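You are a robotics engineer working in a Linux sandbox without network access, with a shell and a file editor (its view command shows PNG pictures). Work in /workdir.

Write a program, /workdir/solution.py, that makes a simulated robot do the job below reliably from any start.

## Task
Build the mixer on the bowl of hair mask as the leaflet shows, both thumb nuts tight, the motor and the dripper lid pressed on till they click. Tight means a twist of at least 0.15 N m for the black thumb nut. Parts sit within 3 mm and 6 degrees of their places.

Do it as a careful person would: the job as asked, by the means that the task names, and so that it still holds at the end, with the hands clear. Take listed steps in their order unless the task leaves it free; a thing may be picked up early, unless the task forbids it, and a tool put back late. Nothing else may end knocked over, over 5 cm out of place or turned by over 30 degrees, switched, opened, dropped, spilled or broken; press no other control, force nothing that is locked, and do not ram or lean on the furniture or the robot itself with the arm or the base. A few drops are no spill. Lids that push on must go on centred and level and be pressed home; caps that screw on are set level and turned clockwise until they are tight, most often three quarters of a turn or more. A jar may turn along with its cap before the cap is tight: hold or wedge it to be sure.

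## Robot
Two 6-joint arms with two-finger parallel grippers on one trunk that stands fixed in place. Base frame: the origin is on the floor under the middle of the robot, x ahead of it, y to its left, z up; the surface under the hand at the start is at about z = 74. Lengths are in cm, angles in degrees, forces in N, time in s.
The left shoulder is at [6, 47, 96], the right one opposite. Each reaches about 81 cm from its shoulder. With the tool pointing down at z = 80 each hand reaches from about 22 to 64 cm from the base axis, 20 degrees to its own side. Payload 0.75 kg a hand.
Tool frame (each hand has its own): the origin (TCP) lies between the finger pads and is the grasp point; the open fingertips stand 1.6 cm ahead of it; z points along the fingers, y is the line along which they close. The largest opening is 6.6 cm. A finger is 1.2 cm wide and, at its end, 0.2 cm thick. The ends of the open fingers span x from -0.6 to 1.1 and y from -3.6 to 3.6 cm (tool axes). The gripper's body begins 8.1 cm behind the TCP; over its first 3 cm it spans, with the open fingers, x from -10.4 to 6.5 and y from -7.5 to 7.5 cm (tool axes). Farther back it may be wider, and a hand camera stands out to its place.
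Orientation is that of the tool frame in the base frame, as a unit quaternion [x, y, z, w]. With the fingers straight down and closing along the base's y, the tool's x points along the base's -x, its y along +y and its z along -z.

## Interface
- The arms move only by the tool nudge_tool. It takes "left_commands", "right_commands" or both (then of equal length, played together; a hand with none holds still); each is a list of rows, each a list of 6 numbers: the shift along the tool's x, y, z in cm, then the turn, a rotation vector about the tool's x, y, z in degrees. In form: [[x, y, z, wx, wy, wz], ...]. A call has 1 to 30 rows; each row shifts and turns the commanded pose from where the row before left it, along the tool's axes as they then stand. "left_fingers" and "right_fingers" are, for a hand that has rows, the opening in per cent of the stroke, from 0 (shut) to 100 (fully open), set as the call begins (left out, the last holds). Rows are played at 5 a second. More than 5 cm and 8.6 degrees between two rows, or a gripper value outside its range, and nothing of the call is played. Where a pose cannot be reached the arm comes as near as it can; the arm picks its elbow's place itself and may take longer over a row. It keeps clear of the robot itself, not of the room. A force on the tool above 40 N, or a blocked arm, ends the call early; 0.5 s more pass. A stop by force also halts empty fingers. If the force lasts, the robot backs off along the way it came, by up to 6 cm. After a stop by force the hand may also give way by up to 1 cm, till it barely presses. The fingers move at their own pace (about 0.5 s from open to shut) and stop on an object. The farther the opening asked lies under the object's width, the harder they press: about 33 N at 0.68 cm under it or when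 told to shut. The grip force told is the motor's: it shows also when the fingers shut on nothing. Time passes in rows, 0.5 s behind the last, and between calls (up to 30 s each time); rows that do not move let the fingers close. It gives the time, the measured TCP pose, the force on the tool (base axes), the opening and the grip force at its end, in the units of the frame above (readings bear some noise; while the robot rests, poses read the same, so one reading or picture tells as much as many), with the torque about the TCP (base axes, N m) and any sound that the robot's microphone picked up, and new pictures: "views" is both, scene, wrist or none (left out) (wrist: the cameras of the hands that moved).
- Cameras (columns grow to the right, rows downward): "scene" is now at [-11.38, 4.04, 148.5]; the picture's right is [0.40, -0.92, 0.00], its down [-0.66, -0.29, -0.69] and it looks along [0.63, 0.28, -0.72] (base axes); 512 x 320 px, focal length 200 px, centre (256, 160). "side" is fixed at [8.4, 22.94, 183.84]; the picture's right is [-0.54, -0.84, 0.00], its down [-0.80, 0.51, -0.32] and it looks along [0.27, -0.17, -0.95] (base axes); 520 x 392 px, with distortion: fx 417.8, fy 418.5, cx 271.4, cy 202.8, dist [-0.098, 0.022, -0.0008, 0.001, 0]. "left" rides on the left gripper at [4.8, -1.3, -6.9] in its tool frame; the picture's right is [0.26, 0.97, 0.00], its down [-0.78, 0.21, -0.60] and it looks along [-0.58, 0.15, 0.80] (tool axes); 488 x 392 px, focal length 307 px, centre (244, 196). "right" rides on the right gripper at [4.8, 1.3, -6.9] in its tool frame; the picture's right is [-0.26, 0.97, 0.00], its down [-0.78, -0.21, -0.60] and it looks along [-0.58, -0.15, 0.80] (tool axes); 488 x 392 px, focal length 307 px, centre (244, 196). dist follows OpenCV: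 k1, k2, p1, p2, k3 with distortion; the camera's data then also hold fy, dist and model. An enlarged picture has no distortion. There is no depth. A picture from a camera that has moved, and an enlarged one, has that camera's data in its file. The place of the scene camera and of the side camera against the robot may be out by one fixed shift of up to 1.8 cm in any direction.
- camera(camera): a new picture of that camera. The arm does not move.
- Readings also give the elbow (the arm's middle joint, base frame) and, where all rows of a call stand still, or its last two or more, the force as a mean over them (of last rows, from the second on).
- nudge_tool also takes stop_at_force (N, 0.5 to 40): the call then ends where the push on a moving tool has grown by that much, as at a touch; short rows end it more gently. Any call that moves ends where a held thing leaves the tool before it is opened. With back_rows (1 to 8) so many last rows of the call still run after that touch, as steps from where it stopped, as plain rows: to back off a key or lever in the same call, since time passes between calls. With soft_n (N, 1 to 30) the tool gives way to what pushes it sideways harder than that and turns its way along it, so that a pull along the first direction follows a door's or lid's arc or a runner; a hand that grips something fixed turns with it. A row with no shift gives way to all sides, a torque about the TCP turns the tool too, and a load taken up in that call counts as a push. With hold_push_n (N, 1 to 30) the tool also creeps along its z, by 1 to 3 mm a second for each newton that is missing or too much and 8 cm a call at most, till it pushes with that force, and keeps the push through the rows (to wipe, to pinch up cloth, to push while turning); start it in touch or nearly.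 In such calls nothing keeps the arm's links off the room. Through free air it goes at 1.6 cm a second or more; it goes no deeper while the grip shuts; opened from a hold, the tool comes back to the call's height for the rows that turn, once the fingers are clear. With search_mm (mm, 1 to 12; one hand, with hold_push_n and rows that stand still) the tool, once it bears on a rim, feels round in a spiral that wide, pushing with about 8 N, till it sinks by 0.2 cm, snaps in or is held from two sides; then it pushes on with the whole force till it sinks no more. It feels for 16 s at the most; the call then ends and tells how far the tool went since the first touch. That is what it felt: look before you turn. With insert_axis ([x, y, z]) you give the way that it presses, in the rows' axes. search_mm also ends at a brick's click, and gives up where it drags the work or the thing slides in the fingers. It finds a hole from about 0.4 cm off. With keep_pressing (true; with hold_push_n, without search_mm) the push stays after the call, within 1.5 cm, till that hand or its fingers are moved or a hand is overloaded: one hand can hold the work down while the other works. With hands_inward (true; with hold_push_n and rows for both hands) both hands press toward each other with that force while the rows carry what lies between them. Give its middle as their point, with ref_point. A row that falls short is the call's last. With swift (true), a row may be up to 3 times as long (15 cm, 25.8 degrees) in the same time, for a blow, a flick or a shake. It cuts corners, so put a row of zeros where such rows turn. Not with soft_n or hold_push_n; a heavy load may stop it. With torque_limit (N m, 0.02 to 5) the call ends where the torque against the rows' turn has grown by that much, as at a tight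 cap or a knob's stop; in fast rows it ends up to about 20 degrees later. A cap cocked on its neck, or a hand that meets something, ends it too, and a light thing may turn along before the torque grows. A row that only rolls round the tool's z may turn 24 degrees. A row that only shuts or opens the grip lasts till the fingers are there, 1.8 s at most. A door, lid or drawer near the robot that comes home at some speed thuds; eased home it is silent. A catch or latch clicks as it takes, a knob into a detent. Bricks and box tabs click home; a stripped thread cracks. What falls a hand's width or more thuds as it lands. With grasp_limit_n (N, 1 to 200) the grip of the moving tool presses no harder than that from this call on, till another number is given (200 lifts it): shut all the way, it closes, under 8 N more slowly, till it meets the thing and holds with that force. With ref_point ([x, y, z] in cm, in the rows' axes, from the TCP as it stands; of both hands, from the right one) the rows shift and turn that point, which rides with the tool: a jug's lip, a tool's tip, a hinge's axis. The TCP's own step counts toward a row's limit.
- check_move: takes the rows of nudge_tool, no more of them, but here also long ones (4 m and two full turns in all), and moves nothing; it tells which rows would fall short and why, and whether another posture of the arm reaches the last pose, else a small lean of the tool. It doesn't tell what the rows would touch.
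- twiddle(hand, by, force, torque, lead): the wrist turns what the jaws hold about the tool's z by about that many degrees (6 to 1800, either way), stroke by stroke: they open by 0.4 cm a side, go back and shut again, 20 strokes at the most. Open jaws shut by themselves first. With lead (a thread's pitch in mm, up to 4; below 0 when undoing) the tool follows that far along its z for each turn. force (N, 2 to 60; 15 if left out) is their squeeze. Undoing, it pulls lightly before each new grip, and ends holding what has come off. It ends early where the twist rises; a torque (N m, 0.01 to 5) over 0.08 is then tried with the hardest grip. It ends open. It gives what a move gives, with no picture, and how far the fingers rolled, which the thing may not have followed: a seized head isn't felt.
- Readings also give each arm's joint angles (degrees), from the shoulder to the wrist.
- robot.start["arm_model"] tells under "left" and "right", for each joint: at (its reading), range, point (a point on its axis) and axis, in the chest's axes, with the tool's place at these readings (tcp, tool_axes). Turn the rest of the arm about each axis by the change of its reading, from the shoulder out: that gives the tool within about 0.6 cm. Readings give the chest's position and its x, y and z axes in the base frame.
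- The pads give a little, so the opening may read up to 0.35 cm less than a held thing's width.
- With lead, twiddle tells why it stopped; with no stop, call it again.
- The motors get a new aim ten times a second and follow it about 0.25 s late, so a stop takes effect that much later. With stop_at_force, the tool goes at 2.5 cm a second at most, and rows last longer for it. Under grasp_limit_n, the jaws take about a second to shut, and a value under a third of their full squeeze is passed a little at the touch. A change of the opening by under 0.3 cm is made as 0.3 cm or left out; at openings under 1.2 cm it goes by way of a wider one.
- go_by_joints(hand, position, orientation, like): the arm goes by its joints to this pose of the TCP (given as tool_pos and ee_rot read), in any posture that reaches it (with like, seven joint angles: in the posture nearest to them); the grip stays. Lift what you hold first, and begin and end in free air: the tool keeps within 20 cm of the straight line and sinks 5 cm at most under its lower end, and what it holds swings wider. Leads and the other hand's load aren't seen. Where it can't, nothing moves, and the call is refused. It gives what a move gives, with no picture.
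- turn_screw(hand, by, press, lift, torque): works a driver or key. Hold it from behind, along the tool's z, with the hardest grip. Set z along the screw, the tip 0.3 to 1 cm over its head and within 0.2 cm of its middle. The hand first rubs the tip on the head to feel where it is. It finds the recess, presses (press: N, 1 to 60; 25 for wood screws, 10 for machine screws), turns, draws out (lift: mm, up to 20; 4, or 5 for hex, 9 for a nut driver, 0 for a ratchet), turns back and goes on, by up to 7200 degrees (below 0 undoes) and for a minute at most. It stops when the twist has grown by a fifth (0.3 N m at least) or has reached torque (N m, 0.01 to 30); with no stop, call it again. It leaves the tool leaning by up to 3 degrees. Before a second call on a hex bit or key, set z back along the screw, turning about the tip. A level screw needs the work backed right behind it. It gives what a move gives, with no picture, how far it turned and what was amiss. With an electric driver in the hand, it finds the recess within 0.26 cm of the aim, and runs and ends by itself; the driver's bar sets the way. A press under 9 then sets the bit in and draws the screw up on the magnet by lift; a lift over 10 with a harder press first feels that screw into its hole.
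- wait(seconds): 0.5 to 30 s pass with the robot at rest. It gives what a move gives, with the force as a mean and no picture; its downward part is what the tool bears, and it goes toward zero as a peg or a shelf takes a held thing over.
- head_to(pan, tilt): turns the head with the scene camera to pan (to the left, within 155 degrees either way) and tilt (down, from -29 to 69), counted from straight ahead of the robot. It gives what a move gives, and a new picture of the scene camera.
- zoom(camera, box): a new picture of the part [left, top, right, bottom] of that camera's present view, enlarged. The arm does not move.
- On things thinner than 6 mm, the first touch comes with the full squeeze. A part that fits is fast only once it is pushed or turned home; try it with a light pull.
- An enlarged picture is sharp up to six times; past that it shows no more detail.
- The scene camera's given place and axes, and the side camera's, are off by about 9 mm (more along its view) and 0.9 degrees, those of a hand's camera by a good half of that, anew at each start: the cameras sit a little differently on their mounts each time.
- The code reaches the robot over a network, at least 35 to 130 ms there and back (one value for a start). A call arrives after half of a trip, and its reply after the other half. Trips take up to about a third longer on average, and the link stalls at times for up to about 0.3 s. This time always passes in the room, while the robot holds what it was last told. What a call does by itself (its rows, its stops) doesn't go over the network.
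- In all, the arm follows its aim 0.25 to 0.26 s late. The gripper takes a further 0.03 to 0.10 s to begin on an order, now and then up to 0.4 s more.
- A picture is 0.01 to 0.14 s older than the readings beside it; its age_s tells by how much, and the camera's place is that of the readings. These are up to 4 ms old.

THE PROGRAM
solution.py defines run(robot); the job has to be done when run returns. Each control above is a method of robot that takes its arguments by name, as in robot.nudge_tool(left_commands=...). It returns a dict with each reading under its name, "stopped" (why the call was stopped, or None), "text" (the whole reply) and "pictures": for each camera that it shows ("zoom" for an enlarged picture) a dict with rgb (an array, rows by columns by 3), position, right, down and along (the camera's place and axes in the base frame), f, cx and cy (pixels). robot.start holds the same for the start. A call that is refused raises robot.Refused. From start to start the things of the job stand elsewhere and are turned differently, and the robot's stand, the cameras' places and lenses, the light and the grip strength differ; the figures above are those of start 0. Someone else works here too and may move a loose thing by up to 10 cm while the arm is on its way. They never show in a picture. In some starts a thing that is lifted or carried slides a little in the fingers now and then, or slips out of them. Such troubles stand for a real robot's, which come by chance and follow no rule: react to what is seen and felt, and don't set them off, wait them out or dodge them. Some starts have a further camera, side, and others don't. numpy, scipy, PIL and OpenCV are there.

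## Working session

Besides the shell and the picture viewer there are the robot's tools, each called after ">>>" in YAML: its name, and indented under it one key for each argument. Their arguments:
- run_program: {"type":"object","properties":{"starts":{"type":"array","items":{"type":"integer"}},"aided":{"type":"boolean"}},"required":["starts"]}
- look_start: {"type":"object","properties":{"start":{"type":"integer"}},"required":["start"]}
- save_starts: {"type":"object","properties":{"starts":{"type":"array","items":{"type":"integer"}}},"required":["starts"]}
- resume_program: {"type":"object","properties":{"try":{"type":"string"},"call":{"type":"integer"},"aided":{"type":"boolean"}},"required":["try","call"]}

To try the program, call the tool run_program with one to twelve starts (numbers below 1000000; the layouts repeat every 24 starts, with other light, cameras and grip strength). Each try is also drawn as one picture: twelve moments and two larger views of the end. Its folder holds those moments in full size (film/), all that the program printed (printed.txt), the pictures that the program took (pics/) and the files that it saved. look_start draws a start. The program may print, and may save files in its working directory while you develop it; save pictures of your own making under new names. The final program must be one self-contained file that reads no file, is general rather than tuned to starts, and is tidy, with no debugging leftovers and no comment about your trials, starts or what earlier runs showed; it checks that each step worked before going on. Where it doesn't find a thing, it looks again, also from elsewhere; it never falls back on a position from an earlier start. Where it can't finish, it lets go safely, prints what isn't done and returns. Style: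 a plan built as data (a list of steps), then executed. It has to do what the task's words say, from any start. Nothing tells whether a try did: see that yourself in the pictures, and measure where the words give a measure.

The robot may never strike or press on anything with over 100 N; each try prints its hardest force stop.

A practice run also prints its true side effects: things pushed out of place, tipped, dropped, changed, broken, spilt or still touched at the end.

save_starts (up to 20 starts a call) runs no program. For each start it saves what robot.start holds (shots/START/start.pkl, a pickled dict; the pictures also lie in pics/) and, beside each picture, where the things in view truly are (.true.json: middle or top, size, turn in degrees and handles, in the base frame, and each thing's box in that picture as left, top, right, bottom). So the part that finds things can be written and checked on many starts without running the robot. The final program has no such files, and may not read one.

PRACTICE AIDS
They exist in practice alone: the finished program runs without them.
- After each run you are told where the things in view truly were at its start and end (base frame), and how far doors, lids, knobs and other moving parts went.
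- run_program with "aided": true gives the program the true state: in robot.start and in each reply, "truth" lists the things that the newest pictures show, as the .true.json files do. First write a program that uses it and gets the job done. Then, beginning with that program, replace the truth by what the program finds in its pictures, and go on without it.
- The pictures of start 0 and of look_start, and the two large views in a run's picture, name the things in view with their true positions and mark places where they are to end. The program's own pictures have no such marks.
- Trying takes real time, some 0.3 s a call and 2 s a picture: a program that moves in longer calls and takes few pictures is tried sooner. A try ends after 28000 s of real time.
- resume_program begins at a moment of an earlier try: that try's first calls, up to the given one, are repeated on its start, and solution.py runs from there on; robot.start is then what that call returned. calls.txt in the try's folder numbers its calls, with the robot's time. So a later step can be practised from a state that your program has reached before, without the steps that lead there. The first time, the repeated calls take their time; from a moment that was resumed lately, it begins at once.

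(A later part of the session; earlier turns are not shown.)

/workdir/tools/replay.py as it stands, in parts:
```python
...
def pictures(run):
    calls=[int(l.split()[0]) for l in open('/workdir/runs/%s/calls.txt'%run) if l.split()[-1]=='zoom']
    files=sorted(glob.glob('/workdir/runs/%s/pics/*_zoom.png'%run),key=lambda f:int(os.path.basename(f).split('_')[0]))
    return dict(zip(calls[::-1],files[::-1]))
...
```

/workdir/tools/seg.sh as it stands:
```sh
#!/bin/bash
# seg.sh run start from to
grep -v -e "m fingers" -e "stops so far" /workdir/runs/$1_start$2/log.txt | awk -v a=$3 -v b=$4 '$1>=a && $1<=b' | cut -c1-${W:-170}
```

```bash
cd /workdir && cat src/h_spot.py tools/replay.py tools/over.py
```

```text
# ---------------------------------------------------------------- making out parts in a picture


@dataclass
class Sighting:
    kind: Kind
    frame: np.ndarray
    score: float


@cache
def resting_frames(kind):
    """For each tilt at which a part may lie, its frames at all turns, with its middle over the origin."""
    shape, found = kind.shape, []
    for tilt in kind.rests:
        upright = tilt % 180 == 0
        whole = kind.period if upright else 360
        count = max(int(whole / np.clip(40 / max(shape.half[:2 if upright else 3]), 5, 30)), 1)
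        frame = turn(1, tilt) @ turn(2, 0 if upright else kind.period / 2)
        frame = shift(*-carry(frame, shape.centre)[:2], -carry(frame, shape.hull)[:, 2].min()) @ frame
        found.append(turn(2, (np.arange(count) / count - 0.5) * whole) @ frame)
    return found


def rating(edges, tints):
    return (edges + 0.15) * np.sqrt(np.clip(tints, 0, 0.6))


def hunches(view, kind, rests, place, radius):
    """Rough matches of a part that lies in one of some ways within a radius of a place on the bench."""
    shape, scale = kind.shape, view.scale(place)
    stride = 2 if shape.radius * scale < 70 else 4 if shape.radius * scale < 180 else 8
    span, frames = int(radius * scale / stride) + 1, shift(*place) @ rests
    if not view.holds(view.project(place), -stride * span / 2) or view.tint_votes(shape, frames[0], span, stride).max() < 0.16:
        return
    blend = np.mean if kind is BEATER else np.min
    votes = np.array([rating(blend(view.edge_votes(shape, frame, span, stride), 0), view.tint_votes(shape, frame, span, stride))
                      for frame in frames])
    for _ in range(4):
        k, row, column = cheapest(-votes)
        centre = carry(frames[k], shape.centre)
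        moved = view.on_level(view.project(centre) + stride * (np.array([column, row]) - span), centre[2])
        yield Sighting(kind, shift(*moved - centre) @ frames[k], float(votes.max()))
        if kind in BOARDS:
            votes[np.abs(wrap(np.arange(len(votes)) - k, len(votes))) < 3] = 0
        else:
            apart = int(0.6 * shape.half[0] * scale / stride) + 2
            votes[:, max(row - apart, 0):row + apart, max(column - apart, 0):column + apart] = 0


def sharpened(view, kind, frame):
    """Fits a rough match closely, and rates it by its edges and its colours. Most parts stand upright."""
    shape = kind.shape
    size = shape.radius * view.scale(carry(frame, shape.centre))
    firm = np.linalg.inv(doubt(1.0, (0.5, 0.5, 10) if kind in STEADY else 12))
    reaches = (26, 18, 12, 8, 4, 2) if size > 100 else (8, 6, 4, 2) if size > 40 else (4, 3, 2)
    fit = fit_edges(view, shape, frame, firm, reaches)
    edges = (fit.worst + fit.score * fit.seen / (fit.seen + 10)) / 2
    if kind is BEATER:   # any straight edge is much like its shaft
        edges = min(edges, 2 * fit.worst)
    tints = view.tint_votes(shape, fit.frame, 0, 2)[0, 0]
    return Sighting(kind, fit.frame, float(rating(edges + 0.06 * (tilt_of(fit.frame) < 35), tints)))


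def is_free(kind, frame, bodies):
    """Whether a part can be at a frame without lying within another part."""
    parts = [body for body in bodies if PLANK not in body[0].solids or kind in BOARDS]
    for shape, other in parts:
        if shape is kind.shape and length(carry(frame - other, shape.centre)[:2]) < 1.6 and frame[:3, 2] @ other[:3, 2] > 0.85:
            return False
    return np.mean(room_for(spread_balls(frame, filling_of(kind) * (1, 1, 1, 0))[:, None], parts) < 0.3) < 0.35


def clutter_in(view):
    """Folded clothes beside the work: large patches that are much less red than the table, as low blocks."""
    red, green, _ = np.moveaxis(np.log(view.rgb.astype(np.float32) + 6), 2, 0)
    bare = list(product(range(70, 86, 2), range(-50, -10, 2), (TABLE_Z,)))
    columns, rows = np.clip(view.project(bare), 0, view.size - 1).astype(int).T
    count, patches = cv2.connectedComponents(np.uint8(red - green < np.median((red - green)[rows, columns]) - 0.28))
    blocks = []
    for patch in range(1, count):
        pixels = np.argwhere(patches == patch)[:, ::-1]
        if len(pixels) > 150:
            outline = np.array([view.on_level(pixel, TABLE_Z + 2)[:2] for pixel in cv2.convexHull(pixels)[:, 0]])
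            if np.ptp(outline, axis=0).min() > 16 and outline[:, 1].min() > 45:
                blocks.append((Shape(prism(outline, TABLE_Z, TABLE_Z + 3.5, None)), shift()))
    return blocks


def sightings(view, kind, places, radius, guesses=(), count=10):
    """Frames at which the picture may show a part, near the places or at the guesses, the likeliest first."""
    screens, view.screens, frames = view.screens, [], list(guesses)
    level = TABLE_Z if kind in STEADY else BOARD_Z
    for rests in resting_frames(kind):
        chosen = []
        rough = [hunch for place in places for hunch in hunches(view, kind, rests, np.r_[place[:2], level], radius)]
        for hunch in sorted(rough, key=lambda hunch: -hunch.score):
            apart = [difference(hunch.frame, other, kind.shape.centre) * (1, 1, 1, 0, 0, 0.02 * kind.shape.radius * kind.keyed)
                     for other in chosen[:count]]
            novel = all(length(way) > 0.3 * kind.shape.radius for way in apart)
            if len(chosen) < count and novel and is_free(kind, hunch.frame, screens):
                chosen.append(hunch.frame)
        frames += chosen
    view.screens = screens
    found = [sharpened(view, kind, frame) for frame in frames]
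    return sorted((seen for seen in found if is_free(kind, seen.frame, screens)), key=lambda seen: -seen.score)


"""Offline helpers: recorded pictures of a run by call number."""
import sys,os; sys.path.insert(0,'/workdir'); os.chdir('/tmp')
from harness import *
import harness
from PIL import Image
harness.log=lambda *a: print(*a)
def pictures(run):
    calls=[int(l.split()[0]) for l in open('/workdir/runs/%s/calls.txt'%run) if l.split()[-1]=='zoom']
    files=sorted(glob.glob('/workdir/runs/%s/pics/*_zoom.png'%run),key=lambda f:int(os.path.basename(f).split('_')[0]))
    return dict(zip(calls[::-1],files[::-1]))
def picture(f): return dict(json.load(open(f[:-3]+'json')),rgb=np.array(Image.open(f).convert('RGB')))
def feed(b,run,calls):
    P=pictures(run); q=list(calls)
    def snap(arm,things=(),most=5.0):
        p=picture(P[q.pop(0)]); arm.note_picture(p); return View(p,arm.camera.frame)
    b.snap=snap; b.tour=lambda arm,point,d,count,e=90: iter(range(count))
import sys; sys.path.insert(0,'/workdir/tools')
from replay import *
import replay
class Fake:
    def __init__(s,run,first):
        s.P=pictures(run); s.q=[k for k in sorted(s.P) if k>first]
        calls=[l.split() for l in open('/workdir/runs/%s/calls.txt'%run)]
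        z=os.path.basename(s.P[s.q[0]]); n=int(z.split('_')[0])
        s.wide=max((f for f in glob.glob('/workdir/runs/%s/pics/*_scene.png'%run) if int(os.path.basename(f).split('_')[0])<n),key=lambda f:int(os.path.basename(f).split('_')[0]))
    def camera(s,camera): return {'pictures':{'scene':picture(s.wide)}}
    def zoom(s,camera,box): return {'pictures':{'zoom':picture(s.P[s.q.pop(0)])}}
def overview(b,run,first):
    b.robot=Fake(run,first); return b.overview()
if __name__=='__main__':
    b=restore('/workdir/runs/054_start99/ck/beater 1.pkl')
    v=overview(b,'054_start99',5); w=overview(b,'054_start99',120)
    print(v.size,w.size)
    cv2.imwrite('/tmp/a.png',np.vstack([cv2.resize(x.rgb,(1400,int(1400*x.size[1]/x.size[0])),interpolation=cv2.INTER_AREA)[...,::-1] for x in (v,w)]))
```

```bash
cd /workdir && cat src/c_parts.py; python3 - <<'E'
import sys; sys.path.insert(0,'/workdir'); sys.path.insert(0,'/workdir/tools')
from replay import *
P=pictures('055_start108'); print({k:v for k,v in P.items() if 447<k<475})
E
```

```text
# ---------------------------------------------------------------- the parts and the hand


@dataclass(eq=False)
class Kind:
    """A sort of part. Its z axis points up once it is fitted."""

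    name: str
    shape: Shape
    bands: tuple = ()        # (radius, low, high) of the round stretches that the fingers may take, the best first
    handle: tuple = (0, 0)   # where the axis of those stretches lies
    period: float = 0.0      # the turn after which it looks the same; 0 for a plain turned part
    keyed: bool = False      # it has to be fitted at a given turn
    stands: bool = True      # it may be set down upright on the way
    heft: float = 0.0        # how much it matters to hold it near its middle
    finest: float = 70.0     # pixels to the centimetre, beyond which its facets show
    rests: tuple = (0,)      # the tilts at which it may lie
    face: tuple = ()         # the gap of the fingertips and the height at which they press it home
    lift: float = 3.0        # how far it has to go straight up when it is taken
    slender: bool = False    # it needs a long bite, and its tip in sight while it is fitted


def toothed(count, root, tip, height, colour):
    tooth = [(root, -0.12, 0), (tip, -0.051, 0), (tip, 0.051, 0), (root, 0.12, 0)]
    outline = np.vstack([carry(turn(2, 360 * k / count), tooth)[:, :2] for k in range(count)])
    wheel = Lathe([(0.3, 0, 1), (tip, 0, 0), (tip, height, 0), (0.3, height, 0)], colour, outline=0)
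    return wheel, Trace(outline, height, facing=1), Trace(outline, 0, facing=-1)


def post(x, y, foot, wide, shoulder, slim, top, colour, chamfer=0.1):
    return Lathe([(0, foot, 0), (wide, foot, 0.5), (wide, shoulder, 0.5), (slim, shoulder, 0.5), (slim, top - chamfer, 0.4),
                  (slim - chamfer, top, 1), (0, top, 0)], colour, shift(x, y))


SHAFTS = ((2.2, 0.0), (-2.2, 0.0))
STUDS = ((5.5, 0.4), (-5.5, 0.4))
DRIVE = (1.2, 3.72)
SPOUT = (0.0, -5.5)
WIRE = ((0.63, 0, 0.44), (1.93, 0, 0.82), (1.93, 0, 4.55), (0.3, 0, 5.98))
PINS = [Lathe([(0, 2.13, 0), (0.3, 2.13, 1), (0.3, 3.52, 2), (0.14, 3.72, 3), (0, 3.72, 0)], "steel", shift(x, y), 2)
        for x, y in SHAFTS]

BOWL = Kind("bowl", Shape(
    Lathe([(0, 0, 0), (6.3, 0, 0.5), (7.8, 8.0, 1), (7.8, 8.6, 1), (7.8, 8.8, 0.2), (7.4, 8.8, 0.2), (6.4, 1.5, 0), (0, 1.5, 0)],
          "glass", outline=0),
    Lathe([(0, 1.5, 0), (6.4, 1.5, 0), (6.54, 2.13, 1), (0, 2.13, 0)], "mask", outline=0), *PINS),
    period=180, keyed=True)
BEATER = Kind("beater", Shape(
    Lathe([(0, 0, 0), (0.63, 0, 1), (0.63, 2.55, 0.5), (0.3, 3.03, 0.3), (0.3, 10.27, 1), (0.17, 10.4, 2), (0, 10.4, 0)],
          "steel"),
    *[rod(carry(turn(2, a), p), carry(turn(2, a), q), 0.095, "steel", 0.5)
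      for a in (0, 90, 180, 270) for p, q in zip(WIRE, WIRE[1:])]),
    bands=((0.3, 6.4, 10.3),), period=90, stands=False, heft=0.05, rests=(0, 90, 101))
LID = Kind("lid", Shape(
    Lathe([(0, -1.27, 0), (7.3, -1.27, 0), (7.3, -0.45, 0), (8, -0.45, 0.5), (8, 0, 1), (0, 0, 0)], "cream"),
    *[Bore(x, y, 0, [(0.88, 0, 2), (0.79, 0.1, 2)]) for x, y in SHAFTS], Bore(*SPOUT, 0, [(0.82, 0, 2), (0.73, 0.1, 2)]),
    *[post(x, y, 0, 0.6, 2.83, 0.3, 4.13, "cream") for x, y in STUDS], post(*DRIVE, 0, 0.8, 0.9, 0.4, 3.24, "cream")),
    bands=((0.4, 0.9, 3.14),), handle=DRIVE, period=360, keyed=True)
BUSH = Kind("bush", Shape(
    Lathe([(0.323, 0, 0.5), (0.637, 0, 0.5), (0.757, 0.12, 0.5), (0.757, 0.49, 0.5), (1.1, 0.49, 1), (1.1, 1.4, 1),
           (0.323, 1.4, 1)], "grey")),
    bands=((1.1, 0.49, 1.4),), rests=(0, 49, 90, 180))
ORANGE = Kind("orange gear", Shape(
    *toothed(28, 2.02, 2.33, 0.7, "orange"),
    Lathe([(0.323, 0.7, 0), (0.9, 0.7, 1), (0.9, 1.6, 2), (0.323, 1.6, 2)], "orange", outline=2)),
    bands=((0.9, 0.7, 1.6), (2.33, 0, 0.7)), period=360 / 28, rests=(0, 24, 148, 180))
BLUE = Kind("blue gear", Shape(
    *toothed(20, 1.42, 1.73, 0.7, "blue"),
    Lathe([(0.423, 0.7, 0), (0.8, 0.7, 0.5), (0.8, 2.6, 1), (0.423, 2.6, 1)], "blue")),
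    bands=((0.8, 0.7, 2.6), (1.73, 0, 0.7)), period=360 / 20, rests=(0, 26, 112, 180))
COVER = Kind("cover", Shape(
    prism([(s * x, y) for s in (1, -1) for x, y in ((4.61, -3.0), (6.62, -1.21), (6.62, 2.39), (2.8, 6.42))], 0, 3.26, "green"),
    Lathe([(2.25, 3.26, 0.5), (2.585, 3.26, 0.5), (2.585, 4.8, 1), (2.25, 4.8, 1)], "green", shift(*DRIVE)),
    circle(*DRIVE, 3.26, 0.96), *[circle(x, y, 3.26, 0.36, 2) for x, y in STUDS]),
    bands=((2.585, 3.26, 4.8),), handle=DRIVE, period=360, keyed=True)
NUT = Kind("thumb nut", Shape(
    Lathe([(0.328, 0.1, 0.5), (0.44, 0, 0.5), (0.717, 0, 1), (0.717, 0.706, 0.5), (0.98, 0.706, 0.3), (1.08, 0.81, 0.7),
           (1.08, 2.0, 1), (0.328, 2.0, 1)], "black")),
    bands=((1.09, 0.81, 2.0), (0.717, 0, 0.7)), finest=50, rests=(0, 90, 180))
MOTOR = Kind("motor", Shape(
    Lathe([(0, 0.8, 0), (1.09, 0.8, 0), (1.09, 0, 0.7), (2.045, 0, 0.5), (2.2, 0.155, 0.7), (2.2, 6.21, 0), (0, 6.21, 0)],
          "cream"),
    Lathe([(0, 6.21, 0), (2.2, 6.21, 1), (2.2, 7.4, 1), (0, 7.4, 0)], "green"),
    Lathe([(0, 7.4, 0), (2.2, 7.4, 0), (2.2, 8.78, 0.3), (1.774, 9.4, 0.5), (0, 9.4, 0)], "cream"),
    Lathe([(0, 9.4, 0), (1.084, 9.4, 1), (1.084, 9.7, 0.7), (0, 9.8, 0)], "green")),
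    bands=((2.2, 0.2, 8.75),), heft=0.25, rests=(0, 90, 180), face=(3.2, 9.4))
DRIPPER = Kind("dripper", Shape(
    Lathe([(0.29, 0, 1), (0.545, 0, 0.5), (0.693, 0.15, 0.5), (0.693, 1.2, 0.7), (1.09, 1.2, 1), (1.9, 3.0, 0.5), (1.9, 6.2, 1),
           (1.6, 6.2, 1), (1.6, 3.1, 0), (0.29, 1.3, 0)], "yellow")),
    bands=((1.9, 3.0, 6.2), (0.693, 0.15, 1.2)), stands=False, heft=0.05, rests=(0, 66, 90, 180))
CAP = Kind("dripper lid", Shape(
    Lathe([(0.282, 0, 1), (1.46, 0, 1), (1.55, 0.12, 0), (1.55, 0.5, 0), (2.0, 0.5, 1), (2.0, 1.5, 1), (0.485, 1.5, 1.5),
           (0.282, 1.3, 1.5)], "white")),
    bands=((2.0, 0.5, 1.5),), rests=(0, 24, 180), face=(2.2, 1.5))
PIN = Kind("drip pin", Shape(
    Lathe([(0, 0, 0), (0.08, 0, 0.5), (0.25, 0.55, 0), (0.25, 5.52, 0), (0, 5.52, 0)], "steel"),
    Lathe([(0, 5.52, 0), (0.75, 5.52, 1), (0.75, 7.04, 0.7), (0.6, 7.2, 0.7), (0, 7.2, 0)], "red")),
    bands=((0.75, 5.52, 7.05), (0.25, 1.2, 5.5)), stands=False, rests=(0, 86), lift=6.5, slender=True)
PLANK = box((-13.5, 13.5), (-15.5, 15.5), (0, 0.8), "wood")
PEG_BOARD = Kind("board with pegs", Shape(
    PLANK, *[rod((x, -11, 0.8), (x, -11, 2.8), 0.28, "wood", 6) for x in (2, 9.5)]),
    period=360, keyed=True)
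HOLDER_BOARD = Kind("board with holders", Shape(
    PLANK, box((-10.6, -7.4), (9.4, 12.6), (0.8, 2.2), "wood", 3), box((4.9, 7.1), (9.9, 12.1), (0.8, 6.6), "wood", 3)),
    period=360, keyed=True)
LEAFLET = Kind("leaflet", Shape(
    *[Block([(x, y, z) for y in (-21, 21) for x, z in ((0, 0), (13.5, 26.5), (back, 0))], "white", weight)
      for back, weight in ((0.3, 1), (13.5, 0))]),
    period=90, keyed=True)
BOARDS = (HOLDER_BOARD, PEG_BOARD)
PIN_IN_HOLDER = shift(6, 11, 1.1)
STEADY = (*BOARDS, LEAFLET, BOWL)   # these stand flat on the table
STOCK = (*BOARDS, LEAFLET, BOWL, LID, COVER, MOTOR, DRIPPER, ORANGE, ORANGE, BLUE, PIN, CAP, NUT, NUT, BUSH, BUSH, BEATER, BEATER)

TIP = 1.64
PAD = np.array([0.3, 0.0, 0.7])
STROKE = 6.6
FINGER = ((TIP, -0.155, 0.837, 0.0, 0.156), (-3.0, -1.83, 1.75, 0.47, 2.21),   # sections: z, then from and to in x and in y
          (-4.4, -2.3, 2.1, 0.6, 3.1), (-8.1, -2.0, 2.6, 0.6, 3.4))
PALM = (((-2.3, 2.7), (-7.5, 7.5), (-10.6, -8.1)), ((2.7, 6.5), (-2.6, 2.6), (-9.6, -6.5)),
        ((-10.4, -2.3), (-2.4, 2.4), (-14.5, -9.0)), ((-3.2, 3.2), (-3.6, 3.6), (-22.0, -10.6)))


def finger_blocks(gap, sections, grown=0.0):
    return [Block([(x, side * (gap / 2 + y), z + grown) for z, x0, x1, y0, y1 in sections
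                   for x in (x0 - grown, x1 + grown) for y in (y0, y1 + grown)], "black") for side in (1, -1)]


@cache
def hand_shape(gap):
    """The hand with its fingers at a gap, a little larger than life."""
    return Shape(*finger_blocks(gap, FINGER[:2], 0.04), *finger_blocks(gap, FINGER[1:], 0.1),
                 *[box(*sides, "black") for sides in PALM])


@cache
def fingertips(gap):
    """The front parts of the fingers, with only the edges that are really there."""
    blocks = finger_blocks(gap, FINGER[:2])
    for block in blocks:
        real = block.ends[:, :, 2].max(1) > 0
        block.ends, block.faces = block.ends[real], block.faces[real]
    return Shape(*blocks)


def fill(low, high, radius):
    """Middles of a row of balls that just fills a stretch."""
    inner = max(high - low - 2 * radius, 0)
    return (low + high) / 2 + np.linspace(-inner / 2, inner / 2, int(np.ceil(inner / (1.5 * radius))) + 1)


@cache
def hand_balls(gap):
    """Rows of x, y, z and radius that fill the hand."""
    balls, z = [], TIP - 0.1
    while z > -8:
        x0, x1, y0, y1 = (np.interp(-z, [-row[0] for row in FINGER], [row[k] for row in FINGER]) for k in range(1, 5))
        radius = (y1 - y0) / 2
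        balls += [(x, side * (gap / 2 + y0 + radius), z, radius) for x in fill(x0, x1, radius) for side in (1, -1)]
        z -= 1.6 * radius
    for sides in PALM:
        radius = min(high - low for low, high in sides) / 2
        balls += [(*middle, 1.1 * radius) for middle in product(*[fill(low, high, radius) for low, high in sides])]
    return np.array(balls)


{473: '/workdir/runs/055_start108/pics/516_zoom.png', 471: '/workdir/runs/055_start108/pics/514_zoom.png', 470: '/workdir/runs/055_start108/pics/513_zoom.png', 468: '/workdir/runs/055_start108/pics/511_zoom.png', 466: '/workdir/runs/055_start108/pics/509_zoom.png', 465: '/workdir/runs/055_start108/pics/508_zoom.png', 464: '/workdir/runs/055_start108/pics/507_zoom.png', 463: '/workdir/runs/055_start108/pics/506_zoom.png', 462: '/workdir/runs/055_start108/pics/505_zoom.png', 461: '/workdir/runs/055_start108/pics/504_zoom.png', 460: '/workdir/runs/055_start108/pics/503_zoom.png', 459: '/workdir/runs/055_start108/pics/502_zoom.png', 458: '/workdir/runs/055_start108/pics/501_zoom.png', 457: '/workdir/runs/055_start108/pics/500_zoom.png', 456: '/workdir/runs/055_start108/pics/499_zoom.png', 455: '/workdir/runs/055_start108/pics/498_zoom.png', 448: '/workdir/runs/055_start108/pics/490_zoom.png'}
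```

```bash
cd /workdir && python3 tools/mont.py v/a.png 2 1.0 runs/055_start108/pics/{490,513,514,516}_zoom.png; cat src/g_grips.py src/i_ways.py
```

```text
# ---------------------------------------------------------------- ways to hold a part

SPINS = turn(2, np.arange(0, 360, 15))
LEEWAY = 0.5   # between each open finger and the part
AJAR = 0.7     # how far the fingers open where two hands meet


def spread_balls(frames, balls):
    """The balls as each of the frames carries them."""
    middles = balls[:, :3] @ np.swapaxes(frames[..., :3, :3], -1, -2) + frames[..., None, :3, 3]
    return np.concatenate([middles, np.broadcast_to(balls[:, 3:], middles.shape[:-1] + (1,))], -1)


def lowest(balls):
    return (balls[..., 2] - balls[..., 3]).min(-1)


@cache
def filling_of(kind):
    """Balls that fill a part, for keeping it clear of things while it is carried."""
    shape, size = kind.shape, max(kind.shape.radius / 6, 0.5)
    grid = np.array(list(product(*[fill(c - h, c + h, 0.7 * size) for c, h in zip(shape.centre, shape.half)])))
    inside = grid[shape.distance(grid) < 0.5 * size]
    return np.c_[inside, np.full(len(inside), 0.7 * size)]


@cache
def skin_of(kind):
    """Points all over the surface of a part."""
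    shape = kind.shape
    points = shape.centre + (shape.half + 0.03) * np.random.default_rng(0).uniform(-1, 1, (150000, 3))
    return points[np.abs(shape.distance(points)) < 0.03][:2500]


def room_for(balls, bodies, limit=1.0):
    """For each set of balls, its least distance from the bodies, up to a limit."""
    flat = balls.reshape(-1, 4)
    gap = np.full(len(flat), limit)
    if len(flat):
        low, high = flat[:, :3].min(0) - 6, flat[:, :3].max(0) + 6
        for shape, frame in bodies:
            centre = carry(frame, shape.centre)
            if (centre + shape.radius > low).all() and (centre - shape.radius < high).all():
                local = carry(inverse(frame), flat[:, :3])
                near = (np.abs(local - shape.centre) - shape.half).max(1) < flat[:, 3] + limit
                if near.any():
                    gap[near] = np.minimum(gap[near], shape.distance(local[near]) - flat[near, 3])
    return gap.reshape(balls.shape[:-1]).min(-1)


def opening(width):
    return round(min(width + 2 * LEEWAY, STROKE), 1)


def between_pads(points, margin=0.0):
    """Which points, in the tool's frame, lie between the pads and so far within their edges."""
    x, back = points[..., 0], TIP - points[..., 2]
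    return (back > 0.05 + margin) & (back < 1.8 - margin) & (x > margin - 0.12 - 0.36 * back) & (x < 0.8 - margin + 0.2 * back)


def bite(holds, handle, low, high):
    """How long a piece of a band lies between the pads."""
    axis = np.array([(*handle, height, 0) for height in np.linspace(low, high, 60)])
    return (high - low) * between_pads(spread_balls(holds, axis)).mean(-1)


@dataclass
class Grips:
    """All ways to hold a kind of part: holds[k, s] is the part's frame in the tool's, for grip k at spin s."""

    holds: np.ndarray
    width: np.ndarray
    cost: np.ndarray


def holds_on(kind, band, pitch, spin):
    """A few good holds on one band of a part at one pitch, each with the length that it grasps."""
    radius, low, high = band
    long = high - low > 2.5
    heights = np.linspace(low + 0.8, high - 0.8, 3) if long else np.linspace(low + 0.2, high - 0.2, 5)
    across = 0.0 if kind is NUT and pitch == 0 else 0.3
    holds = np.array([shift(across, 0, depth) @ turn(1, 180 + pitch) @ spin @ shift(-kind.handle[0], -kind.handle[1], -height)
                      for height in heights for depth in ((0.7,) if long or kind.keyed else (0.7, 0.9, 1.1, 1.3))])
    grasped, body = bite(holds, kind.handle, low, high), [(kind.shape, shift())]
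    shut = spread_balls(inverse(holds), hand_balls(round(2 * radius + 0.4, 1)))
    wide = spread_balls(inverse(holds)[:, None] @ [shift(), shift(z=-1.5)], hand_balls(opening(2 * radius)))
    good = (grasped > 0.42) & (room_for(shut, body) > 0.15) & (room_for(wide, body).min(1) > 0.15)
    holds, grasped = holds[good], grasped[good]
    if long or not good.any():
        return zip(holds, grasped)
    tips = (inverse(holds) @ (0.35, 0, TIP, 1))[:, 2]
    shallow, enough = tips * np.cos(np.radians(pitch)), 0.83 if kind.slender else 0.6
    best = [merit.argmax() for merit in (grasped + 0.01 * shallow, np.minimum(grasped, enough) + 0.1 * shallow, tips, -tips)]
    best = list(set(best[:1 if kind.keyed else 4 if 45 < abs(pitch) < 135 else 2] + [shallow.argmax()] * (not kind.keyed)))
    return zip(holds[best], grasped[best])


@cache
def grips_of(kind):
    found = []
    pitches, spins = (range(-60, 61, 15), SPINS) if kind.keyed else (range(-165, 181, 15), SPINS[:1])
    for band, pitch, spin in product(kind.bands, pitches, spins):
        for hold, grasped in holds_on(kind, band, pitch, spin):
            lever = carry(hold, kind.shape.centre) - PAD
            cost = grasped ** (-5 if kind.slender else -1) + kind.bands.index(band)
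            cost += kind.heft * length(lever) + 0.15 * abs(lever[0]) * kind.keyed
            found.append(([hold] if kind.keyed else hold @ SPINS, 2 * band[0], cost))
    return Grips(*map(np.array, zip(*found)))


def room_to_pass(grips, hold, width, stride):
    """For each grip and every so many of its spins, how well a second hand clears the one that has the part."""
    tools = hold @ inverse(grips.holds[:, ::stride])
    room = np.where(tools[..., 2, 2] < 0.05, 0.8, 0)
    for other, (mine, theirs) in product(np.unique(grips.width), ((0, 0), (0, AJAR), (AJAR, 0))):
        free = (room > 0.1) & (grips.width == other)[:, None]
        balls = spread_balls(tools[free], hand_balls(round(other + theirs, 1)))
        room[free] = np.minimum(room[free], room_for(balls, [(hand_shape(round(width + mine, 1)), shift())], 0.8))
    return room


def pinch_cost(room, least=0.1):
    return np.where(room > least, 0.3 / np.maximum(room, least), np.inf)


@cache
def passes_of(kind):
    """The cost of passing a part from each grip to each other grip."""
    grips = grips_of(kind)
    if kind.keyed:
        return np.full((len(grips.width),) * 2, np.inf)
    return np.array([pinch_cost(room_to_pass(grips, holds[0], width, 6).max(1), 0.2)
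                     for holds, width in zip(grips.holds, grips.width)])


# ---------------------------------------------------------------- ways to bring a part to its seat

BACK = 3.5          # how far the open hand stands back from a part before and after it holds it
LIFT = 3.0
PASS_COST = 4.5
STAGE_COST = 6.0


def reach_costs(bench, arm, thing, holds, widths, frame, rise, care=0.2, room_cost=pinch_cost):
    """What it costs to take or leave a part at a frame with each of the holds; infinite where it can't be done.

    An arm that is nearly straight moves in jerks; care tells how much that matters."""
    tools = frame @ inverse(holds)
    postures = arm.solve(np.array([tools, shift(z=rise) @ tools, tools @ shift(z=-BACK)]))
    cost = np.where(np.abs(postures - postures[0]).max((0, -1)) < 40, strain(postures).max(0), np.inf)
    cost += care * (np.maximum(44 - postures[..., 2].min(0), 0) / 2.5) ** 2
    for failed in thing.failed_grips:
        cost += 3 * np.maximum(1 - np.linalg.norm((tools - failed) * (1, 1, 1, 0.2), axis=(-1, -2)), 0)
    bodies, within = bench.bodies(thing), np.isfinite(cost)
    cost[within] += pinch_cost(room_for(arm.limb_balls(postures[0][within])[:, 7:], bodies, 1.5), 0.5) - 0.2
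    for width in np.unique(widths):
        open_hand, shut_hand = hand_balls(opening(width)), hand_balls(round(width, 1))
        places = np.argwhere(np.isfinite(cost) & (widths == width)[:, None])
        for first in range(0, len(places), 150):
            some = tuple(places[first:first + 150].T)
            there, room = tools[some], np.ones(len(some[0]))
            for moved, hand in ((there, open_hand), (there, shut_hand), (there @ shift(z=-BACK / 2), open_hand),
                                (there @ shift(z=-BACK), open_hand), (shift(z=rise / 2) @ there, shut_hand)):
                free = room > 0.1
                room[free] = np.minimum(room[free], room_for(spread_balls(moved[free], hand), bodies))
            cost[some] += room_cost(room)
    return cost


def easiest(bench, thing, grips, onward=0.0):
    """The arm, the hold and the width with which a hand gets to a thing most easily."""
    costs = np.array([reach_costs(bench, arm, thing, grips.holds, grips.width, thing.frame, 1.0) for arm in bench.arms])
    costs += grips.cost[:, None] + onward
    if np.isinf(costs.min()):
        raise Mishap(f"no way to get at the {thing.kind.name}")
    side, grip, spin = cheapest(costs)
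    return bench.arms[side], grips.holds[grip, spin], grips.width[grip]


def centred_grips(kind, holds):
    """Those of the holds in which the pads, once centred on the whole part or on its wall, meet faces that would not slip out."""
    found = []
    for hold, window in product(holds, (0.7, STROKE)):
        points = carry(hold, skin_of(kind))
        points = points[np.abs(points[:, 1]) < window]
        inner, outer = (points[between_pads(points, margin), 1] for margin in (0.2, -0.2))
        if len(inner) > 15 and np.ptp(outer) - np.ptp(inner) < 0.15 and np.ptp(outer) < min(window * 1.5, STROKE - 1):
            hold, width = shift(0, -(outer.max() + outer.min()) / 2) @ hold, np.ceil(5 * np.ptp(outer)) / 5
            open_hand = spread_balls(inverse(hold) @ [shift(), shift(z=-1.5)], hand_balls(opening(width)))
            room = room_for(open_hand, [(kind.shape, shift())]).min()
            if room > 0.1:
                found.append(([hold], width, 15 * (np.ptp(outer) - np.ptp(inner)) + 100 / len(inner) + pinch_cost(room)))
    if not found:
        raise Mishap(f"the {kind.name} is out of reach")
    return Grips(*map(np.array, zip(*found)))


def rough_grip(bench, thing):
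    """The arm, the hold and the width of some grip on a thing that lies awkwardly, by drawing lots and improving on the best."""
    shape, random = thing.kind.shape, np.random.default_rng(len(thing.failed_grips))
    heading, tilt, roll = random.uniform((0, -70, -30), (360, 70, 30), (150000, 3)).T
    tools = turn(2, heading) @ turn(1, 180 + tilt) @ turn(2, roll)
    spots = shape.centre + shape.half * random.uniform(-0.9, 0.9, (len(tools), 3))
    tools[:, :3, 3] = carry(thing.frame, spots) - tools[:, :3, :3] @ PAD
    holds = inverse(tools[np.isfinite(np.min([strain(arm.solve(tools)) for arm in bench.arms], 0))][:8000]) @ thing.frame
    for spread in (1.0, 1.0, 0.7, 0.5, 0.3):
        grips = centred_grips(thing.kind, holds)
        costs = [reach_costs(bench, arm, thing, grips.holds, grips.width, thing.frame, 1.0, 0.2,
                             lambda room: 10 * np.maximum(0.6 - room, 0)) for arm in bench.arms]
        best = grips.holds[np.argsort(np.min(costs, (0, 2)) + grips.cost)[:20], 0]
        holds = np.vstack([best, [nudged(hold, spread * random.normal(0, (0.3, 0.3, 0.3, 4, 4, 4)), PAD)
                                  for hold in best for _ in range(80)]])
    return easiest(bench, thing, centred_grips(thing.kind, holds))


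def free_spots(bench, thing, kind, count=4):
    """Level places within both arms' reach and away from the bench's edge, where a kind of part can stand for a while."""
    shape, spots = kind.shape, []
    known = np.vstack([carry(frame, body.hull)[:, :2] for body, frame in (t.body for t in bench.boards + [bench.bowl])])
    planes = ConvexHull(known).equations
    foot = np.c_[shape.hull[:, :2] * (1 + 0.6 / shape.half[0]), np.zeros(len(shape.hull))][::1 + len(shape.hull) // 60]
    others = [t.screen for t in bench.things if t is not thing]
    for x, y, yaw in product(np.arange(24, 58, 1.5), np.arange(-20, 21, 1.5), range(0, 360, 45) if kind.keyed else (0,)):
        far, inward = max(length(arm.foot[:2, 3] - (x, y)) for arm in bench.arms), -(planes @ (x, y, 1)).max()
        frame = shift(x, y) @ turn(2, yaw) @ shift(*-shape.centre[:2])
        if far < 68 and inward > 0.5 * shape.half[0]:
            on = bench.over_board(carry(frame, foot)) > 0
            if on.all() or not on.any():
                frame[2, 3] = BOARD_Z if on.any() else TABLE_Z
                balls = spread_balls(frame, filling_of(kind))
                room = room_for(np.c_[balls[:, :2], np.maximum(balls[:, 2], BOARD_Z + 1.8), balls[:, 3]], others, 4.0)
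                if room > 1.0:
                    spots.append((far - 1.5 * room - (0.7 if thing.kind.stands else 2.0) * min(inward, 6), frame))
    chosen = []
    for _, frame in sorted(spots, key=lambda spot: spot[0]):
        if all(length(difference(frame, other) * (1, 1, 1, 0, 0, 0.04)) > 4 for other in chosen):
            chosen.append(frame)
    return chosen[:count]


def slide_way(bench, arm, thing, tool):
    """The level shift by which the tool, with what it holds, best slides a part to where good grips reach it."""
    grips, balls, options = grips_of(thing.kind), spread_balls(thing.frame, filling_of(thing.kind)), []
    balls[:, 2] = np.maximum(balls[:, 2], lowest(balls) + 0.75)
    level, others = bench.over_board(thing.centre[None])[0] > 0, [t.body for t in bench.things if t not in (thing, arm.load)]
    for way in np.vstack([ring(far, 36) for far in (3, 6, 9, 12, 15)]):
        shifts = np.array([shift(*share * way) for share in np.linspace(0.1, 1, 10)])
        postures = arm.solve(shifts @ tool)
        stays_level = ((bench.over_board((shifts @ np.r_[thing.centre, 1])[:, :3]) > 0) == level).all()
        if np.isfinite(strain(postures)).all() and stays_level and room_for(spread_balls(shifts, balls), others).min() > 0:
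            if bench.clearance(arm, postures, without=[thing]).min() > 0.1:
                options.append((length((shifts[-1] @ thing.frame - arm.foot)[:2, 3]), shifts[-1]))
    ways = [way for _, way in sorted(options, key=lambda option: option[0])[:12]]
    costs = [min(reach_costs(bench, hand, thing, grips.holds, grips.width, way @ thing.frame, LIFT).min() for hand in bench.arms)
             for way in ways]
    if not ways:
        raise Mishap(f"there is no room to slide the {thing.kind.name} nearer")
    return ways[np.argmin(costs)]


class Ways:
    """For each arm and grip, the cost of the rest of a part's way: direct, by the other hand, or by a stop on the bench."""

    def __init__(self, bench, thing, step, base):
        self.bench, self.thing, self.step, self.base, self.grips = bench, thing, step, base, grips_of(thing.kind)
        self.rest = {arm: self.seat_costs(arm, self.grips.holds, self.grips.width).min((0, 2)) for arm in bench.arms}
        self.spots = None

    def costs_at(self, arm, frame, holds=None, lift=LIFT):
        widths = self.grips.width if holds is None else np.array([arm.width])
        return reach_costs(self.bench, arm, self.thing, self.grips.holds if holds is None else holds, widths, frame, lift)

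    def seat_costs(self, arm, holds, widths):
        base, slant = self.base.frame, np.degrees(np.arccos(np.clip(-holds[:, :1, 2, 2], -1, 1)))
        usable = slant[:, 0] < self.step.slant
        costs = np.full((len(self.step.seats),) + holds.shape[:2], np.inf)
        for cost, seat in zip(costs, self.step.seats):
            if usable.any():
                cost[usable] = reach_costs(self.bench, arm, self.thing, holds[usable], widths[usable], base @ seat,
                                           self.step.entry + 2, 1.0)
        stretch = length((base @ self.step.seats[0] - arm.foot)[:2, 3])
        blind = self.thing.kind.slender * (holds[:, :1, 0, 3] > arm.lens[0, 3] + 0.2)
        return costs + 2 * (slant / max(self.step.slant, 30)) ** 2 + (max(stretch - 66, 0) / 6) ** 2 + 15 * blind

    def widen(self):
        """Takes in the ways that need more than one grip."""
        if self.spots is None:
            arms, passes = self.bench.arms, passes_of(self.thing.kind)
            frames = free_spots(self.bench, self.thing, self.thing.kind) if self.thing.kind.stands else []
            stops = [{arm: self.costs_at(arm, frame).min(1) for arm in arms} for frame in frames]
            for _ in range(3):
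                onward = [STAGE_COST + min((stop[arm] + self.grips.cost + self.rest[arm]).min() for arm in arms)
                          for stop in stops]
                for arm in arms:
                    passed = PASS_COST + (passes + self.grips.cost + self.rest[arm.mate]).min(1)
                    self.rest[arm] = np.min([self.rest[arm], passed, *[stop[arm] + rest for stop, rest in zip(stops, onward)]], 0)
            self.spots = list(zip(frames, onward))

    def first_grip(self, lift):
        """The arm, the hold and the width with which to take the part from where it is, if there are any."""
        taking = [self.costs_at(arm, self.thing.frame, lift=lift) + self.grips.cost[:, None] for arm in self.bench.arms]
        for _ in range(2):
            costs = np.array([cost + self.rest[arm][:, None] for cost, arm in zip(taking, self.bench.arms)])
            if costs.min() > PASS_COST + 3:
                self.widen()
        side, grip, spin = cheapest(costs)
        if np.isinf(costs.min()):
            return None
        return self.bench.arms[side], self.grips.holds[grip, spin], self.grips.width[grip]

    def next_move(self, arm):
        """What the arm that holds the part does next: ("fit", seat), ("stage", frame) or ("pass", holds and widths)."""
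        spins = turn(2, np.arange(0, 360, 360 if self.thing.kind.keyed else 5))
        holds = (self.thing.local @ spins)[None]
        costs = self.seat_costs(arm, holds, np.array([arm.width]))[:, 0]
        seat, spin = cheapest(costs)
        moves = [(costs.min(), "fit", self.step.seats[seat] @ spins[spin].T)]
        if costs.min() > PASS_COST + 3:
            self.widen()
            for frame, onward in self.spots:
                costs = self.costs_at(arm, frame, holds)[0]
                moves.append((costs.min() + onward, "stage", frame @ spins[costs.argmin()].T))
            if not self.thing.kind.keyed:
                costs = pinch_cost(room_to_pass(self.grips, self.thing.local, arm.width, 2))
                costs += (self.grips.cost + self.rest[arm.mate])[:, None]
                best = [np.unravel_index(k, costs.shape) for k in np.argsort(costs, None)[:8] if np.isfinite(costs.flat[k])]
                options = [(self.grips.holds[k, 2 * s], self.grips.width[k]) for k, s in best]
                moves.append((costs.min() + PASS_COST, "pass", options))
        cost, *move = min(moves, key=lambda option: option[0])
        if np.isinf(cost):
            raise Mishap(f"no way to bring the {self.thing.kind.name} to its place")
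        if move[0] == "pass":
            alike = (self.grips.width == arm.width) & (self.grips.holds[:, 0, :3, 2] @ self.thing.local[:3, 2] > 0.97)
            self.rest[arm][alike] = np.maximum(self.rest[arm][alike], cost) + PASS_COST
        return move
```

View /workdir/v/a.png

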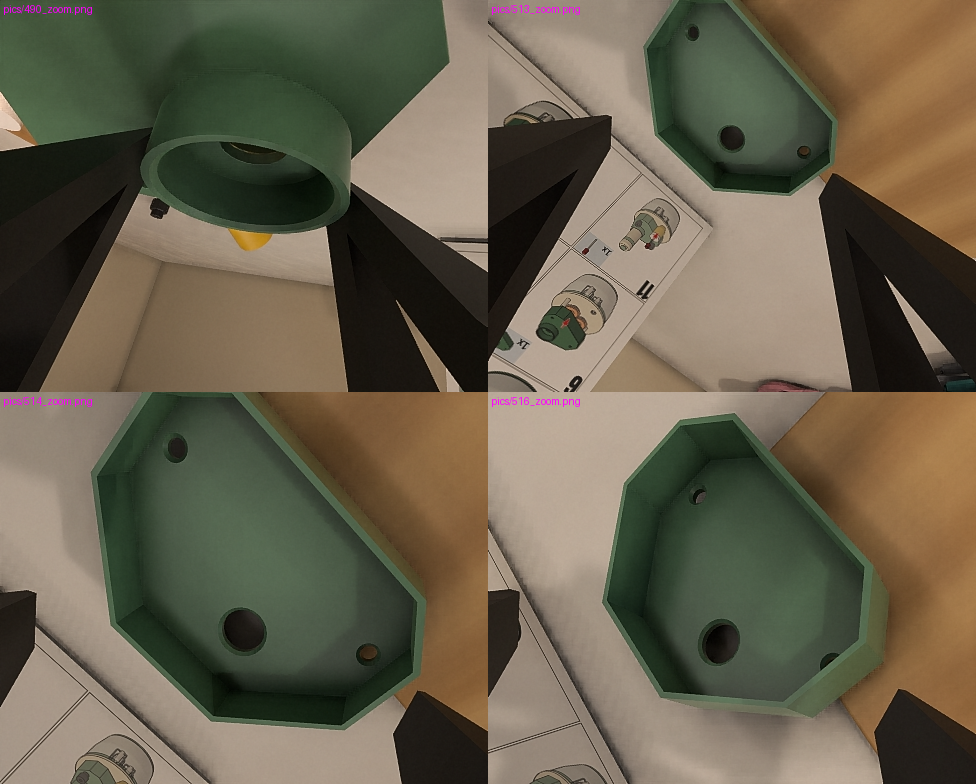

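```bash
cd /workdir && for r in 046 047 048 049 050 051 052 053 054 055; do for d in runs/${r}_start*; do awk -v d=${d#runs/} '/STEP/{step=$0} /PICK|PASS|STAGE|FIT |PUT|travel/{last=$0} /left the tool/{print d, $1, substr(step,11,20), "|", substr(last,6,60), "|", $7,$8}' $d/log.txt; done; done 2>/dev/null | cut -c1-170; ls -d runs/04[6-9]_* runs/05* | wc -l
```

```text
046_start76 673 thumb nut 2 tight |  travel left [ 43.  46.  45.  -2.  91. 156.] short -0.1 | 4 (left
053_start49 853 motor |  travel right [ 36.  24.  71.  62.  84. -91.] short -0.2 | 6 (right
054_start109 744 motor |  travel left [47. 16. 73. 41. 57. 29.] short 0.4 | 4 (left
054_start113 766 thumb nut 2 tight |  travel left [ 29.  20.  88.   6.  71. 156.] short -0.2 | 11 (left
054_start115 403 cover |  travel left [ 48.  55.  51.  18.  47. 146.] short -0.2 | 6 (left
054_start98 792 motor |  travel left [  47.   13.   73.   39.   55. -144.] short 0.3 | 4 (left
055_start106 555 thumb nut 1 tight |  travel left [ 31.  52.  34.  -1.  95. 156.] short -0.2 | 3 (left
055_start108 449 cover |  travel left [ 34.  17.  95. -22.  45.  42.] short -0.2 | 11 (left
54
```

```bash
cd /workdir && tools/seg.sh 055 102 60 142 | grep -v -e "m FAIL" -e " m l " -e " m r " -e settle -e "sink to" | cut -c1-170 | head -70; cat runs/055_start102/printed.txt | head -30
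```

```text
  60   spot beater [34.5  71.4  75.75] tilt 87 true [ 0.2  -0.5   0.15] 89 [0.29 0.24 0.23]
  60   spot beater [31.89 73.33 75.84] tilt 85 true [ 0.09 -0.47  0.34] 89 [0.28 0.21 0.2 ]
  60 CHECKPOINT survey of the bench call 60 real 718 cpu 114 robot 202.8
  60 STEP pins in the bowl
  60  travel left [31. 30. 72.  6. 90. 57.] short -0.5
  62 CHECKPOINT pins in the bowl call 62 real 730 cpu 114 robot 216.6
  62 STEP bowl within reach
  62 CHECKPOINT bowl within reach call 62 real 730 cpu 114 robot 216.6
  62 STEP beater 1
  62  travel left [32. 30. 71.  6. 92. 57.] short -0.5
  64  travel left [-45.  20.  98.   9.  73.  37.] short -0.1
  66   spot beater [34.29 71.52 75.54] tilt 90 true [-0.01 -0.38 -0.06] 89 [0.28 0.27 0.24]
  66   spot beater [32.42 71.16 76.36] tilt 80 true [-1.88 -0.74  0.76] 89 [0.3  0.26 0.26]
  67  travel left [-51.  41.  64.  16. 100.  94.] short -0.1
  69 IDENT beater [34.26 71.5  75.65] tilt 89 true [-0.04 -0.4   0.05] 89
  69 FETCH NEARER beater
  69  travel left [-20.  31. 105. -31.  64. -27.] short -0.2
  77    ! nudge_tool  ['heard: thud']
  77   fingers left 0 -> 2.31 32.9
  78 PUT DOWN left
  79  travel left [ 62.  43.  80. -24.  76. -18.] short 0.9
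  85   moved cordless motor [46.3, -6.6, 77.0] -23.0 -> [46.3, -6.6, 77.0] 6.0
  85   fingers left 5.8 -> 5.81 0.1
  86 SEARCH beater
  86  travel left [ 54.  30.  81. -11.  81. -37.] short -0.2
  88   spot cover [43.77  4.48 77.29] tilt 0 true [ 0.67 -0.42  0.09] 0 [0.55 0.55 0.16]
  88   spot orange gear [34.41  6.89 75.62] tilt 22 true [ 0.71 -0.51  0.12] 21 [0.42 0.42 0.36]
  88   spot thumb nut [30.5  -6.65 75.81] tilt 0 true [ 0.8  -0.75  0.01] 0 [0.57 0.57 0.38]
  88   spot thumb nut [34.52 -4.38 75.8 ] tilt 0 true [ 0.82 -0.68  0.  ] 0 [0.52 0.52 0.36]
  88   spot beater MISSING [0.2 0.2 0.2]
  88  travel left [ 60.  29.  83. -10.  81. -32.] short -0.2
  90   spot orange gear [34.4   6.89 75.61] tilt 21 true [ 0.7  -0.51  0.11] 21 [0.39 0.37 0.37]
  90   spot thumb nut [30.53 -6.61 75.81] tilt 0 true [ 0.83 -0.71  0.01] 0 [0.56 0.56 0.39]
  90   spot thumb nut [34.54 -4.35 75.8 ] tilt 0 true [ 0.84 -0.65  0.  ] 0 [0.57 0.57 0.38]
  90   spot beater MISSING [0.25 0.22 0.21]
  90  travel left [-20. -15. 100.   0.  85. -32.] short -0.2
  91  travel right [ 54.  22.  91.   5.  84. -64.] short -0.3
  93   spot orange gear [ 34.77 -13.52  75.6 ] tilt 0 true [ 0.97 -0.62  0.  ] 0 [0.47 0.47 0.45]
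  93   spot beater MISSING [0.24 0.21 0.2 ]
  93  travel right [ -5. -15. 100.   0.  85. -64.] short -0.3
  94  travel left [ 56.  18.  99.   1.  78. -39.] short -0.3
  96   spot orange gear [34.39  6.88 75.63] tilt 22 true [ 0.69 -0.52  0.13] 21 [0.36 0.36 0.24]
  96   spot thumb nut [30.59 -6.68 75.81] tilt 0 true [ 0.89 -0.78  0.01] 0 [0.56 0.56 0.37]
  96   spot thumb nut [34.6  -4.43 75.8 ] tilt 0 true [ 0.9  -0.73  0.  ] 0 [0.53 0.53 0.34]
  96   spot beater MISSING [0.27 0.26 0.23]
  96  travel left [ 57.  27.  87. -10.  79. -34.] short -0.1
  98   spot orange gear [34.39  6.88 75.63] tilt 22 true [ 0.69 -0.52  0.13] 21 [0.4  0.4  0.36]
  98   spot thumb nut [30.5  -6.66 75.81] tilt 0 true [ 0.8  -0.76  0.01] 0 [0.56 0.56 0.39]
  98   spot thumb nut [34.51 -4.39 75.8 ] tilt 0 true [ 0.81 -0.69  0.  ] 0 [0.56 0.56 0.36]
  98   spot beater [32.87 13.34 75.52] tilt 90 true [ 0.57 -0.56  0.02] 90 [0.3  0.26 0.25]
  98  travel left [ 57.  27.  87. -10.  79. -34.] short -0.4
 100   spot orange gear [34.41  6.89 75.65] tilt 22 true [ 0.71 -0.51  0.15] 21 [0.4  0.38 0.37]
 100   spot thumb nut [30.5  -6.65 75.81] tilt 0 true [ 0.8  -0.75  0.01] 0 [0.55 0.55 0.39]
 100   spot thumb nut [34.52 -4.39 75.8 ] tilt 0 true [ 0.82 -0.69  0.  ] 0 [0.55 0.55 0.35]
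 100   spot beater [32.87 13.39 75.65] tilt 88 true [ 0.57 -0.51  0.15] 90 [0.28 0.28 0.27]
 101  travel left [ 34.  38.  68.  14.  99. -61.] short -0.0
 103 IDENT beater [32.91 13.41 75.52] tilt 90 true [ 0.61 -0.49  0.02] 90
 103 PICK left beater pitch -75 w 0.6 at [32.91 13.41 75.52]
 103  travel left [ 45.  20. 122.  17.  27. -55.] short -0.1
 110   moved cordless motor [46.3, -6.6, 77.0] 6.0 -> [46.5, -6.3, 77.0] 61.0
 110   fingers left 0 -> 0.46 32.9
 111   moved cordless motor [46.5, -6.3, 77.0] 61.0 -> [45.7, -7.8, 77.0] -119.0
 112  travel left [ 53.  46.  84. -61. 100. -46.] short -0.2
 113 FIT left beater 1 pitch -74
 129   fingers left 1.6 -> 1.55 0.1
 132 SEAT beater [ 0.12 -0.01  0.35]
 132 CHECKPOINT beater 1 call 132 real 1286 cpu 283 robot 491.7
 132 STEP beater 2
 132  travel left [ 41.  19.  89. -13.  82. -20.] short -0.0
 134  travel left [-42.  19. 100.  -1.  76. -17.] short -0.1
beater 2: the beater is not where it was thought to be
beater 2: the beater is not where it was thought to be
beater 2: the beater is not where it was thought to be
beater 2: the beater is not to be found
beater 2: no way to get at the beater
beater 2: the beater lies otherwise than it seemed
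beater 2: the beater is not where it was thought to be
beater 2: the beater is not where it was thought to be
Not done: beater 2, bowl within reach, with the beaters out of its way, lid, bush 1, bush 2, orange gear 1, orange gear 2, blue gear, cover, thumb nut 1, thumb nut 1 tight, thumb nut 2, thumb nut 2 tight, thumb nut 1 still tight, lid square on the bowl, motor, motor clicked, dripper, dripper lid, dripper lid clicked, drip pin, lid still square
```

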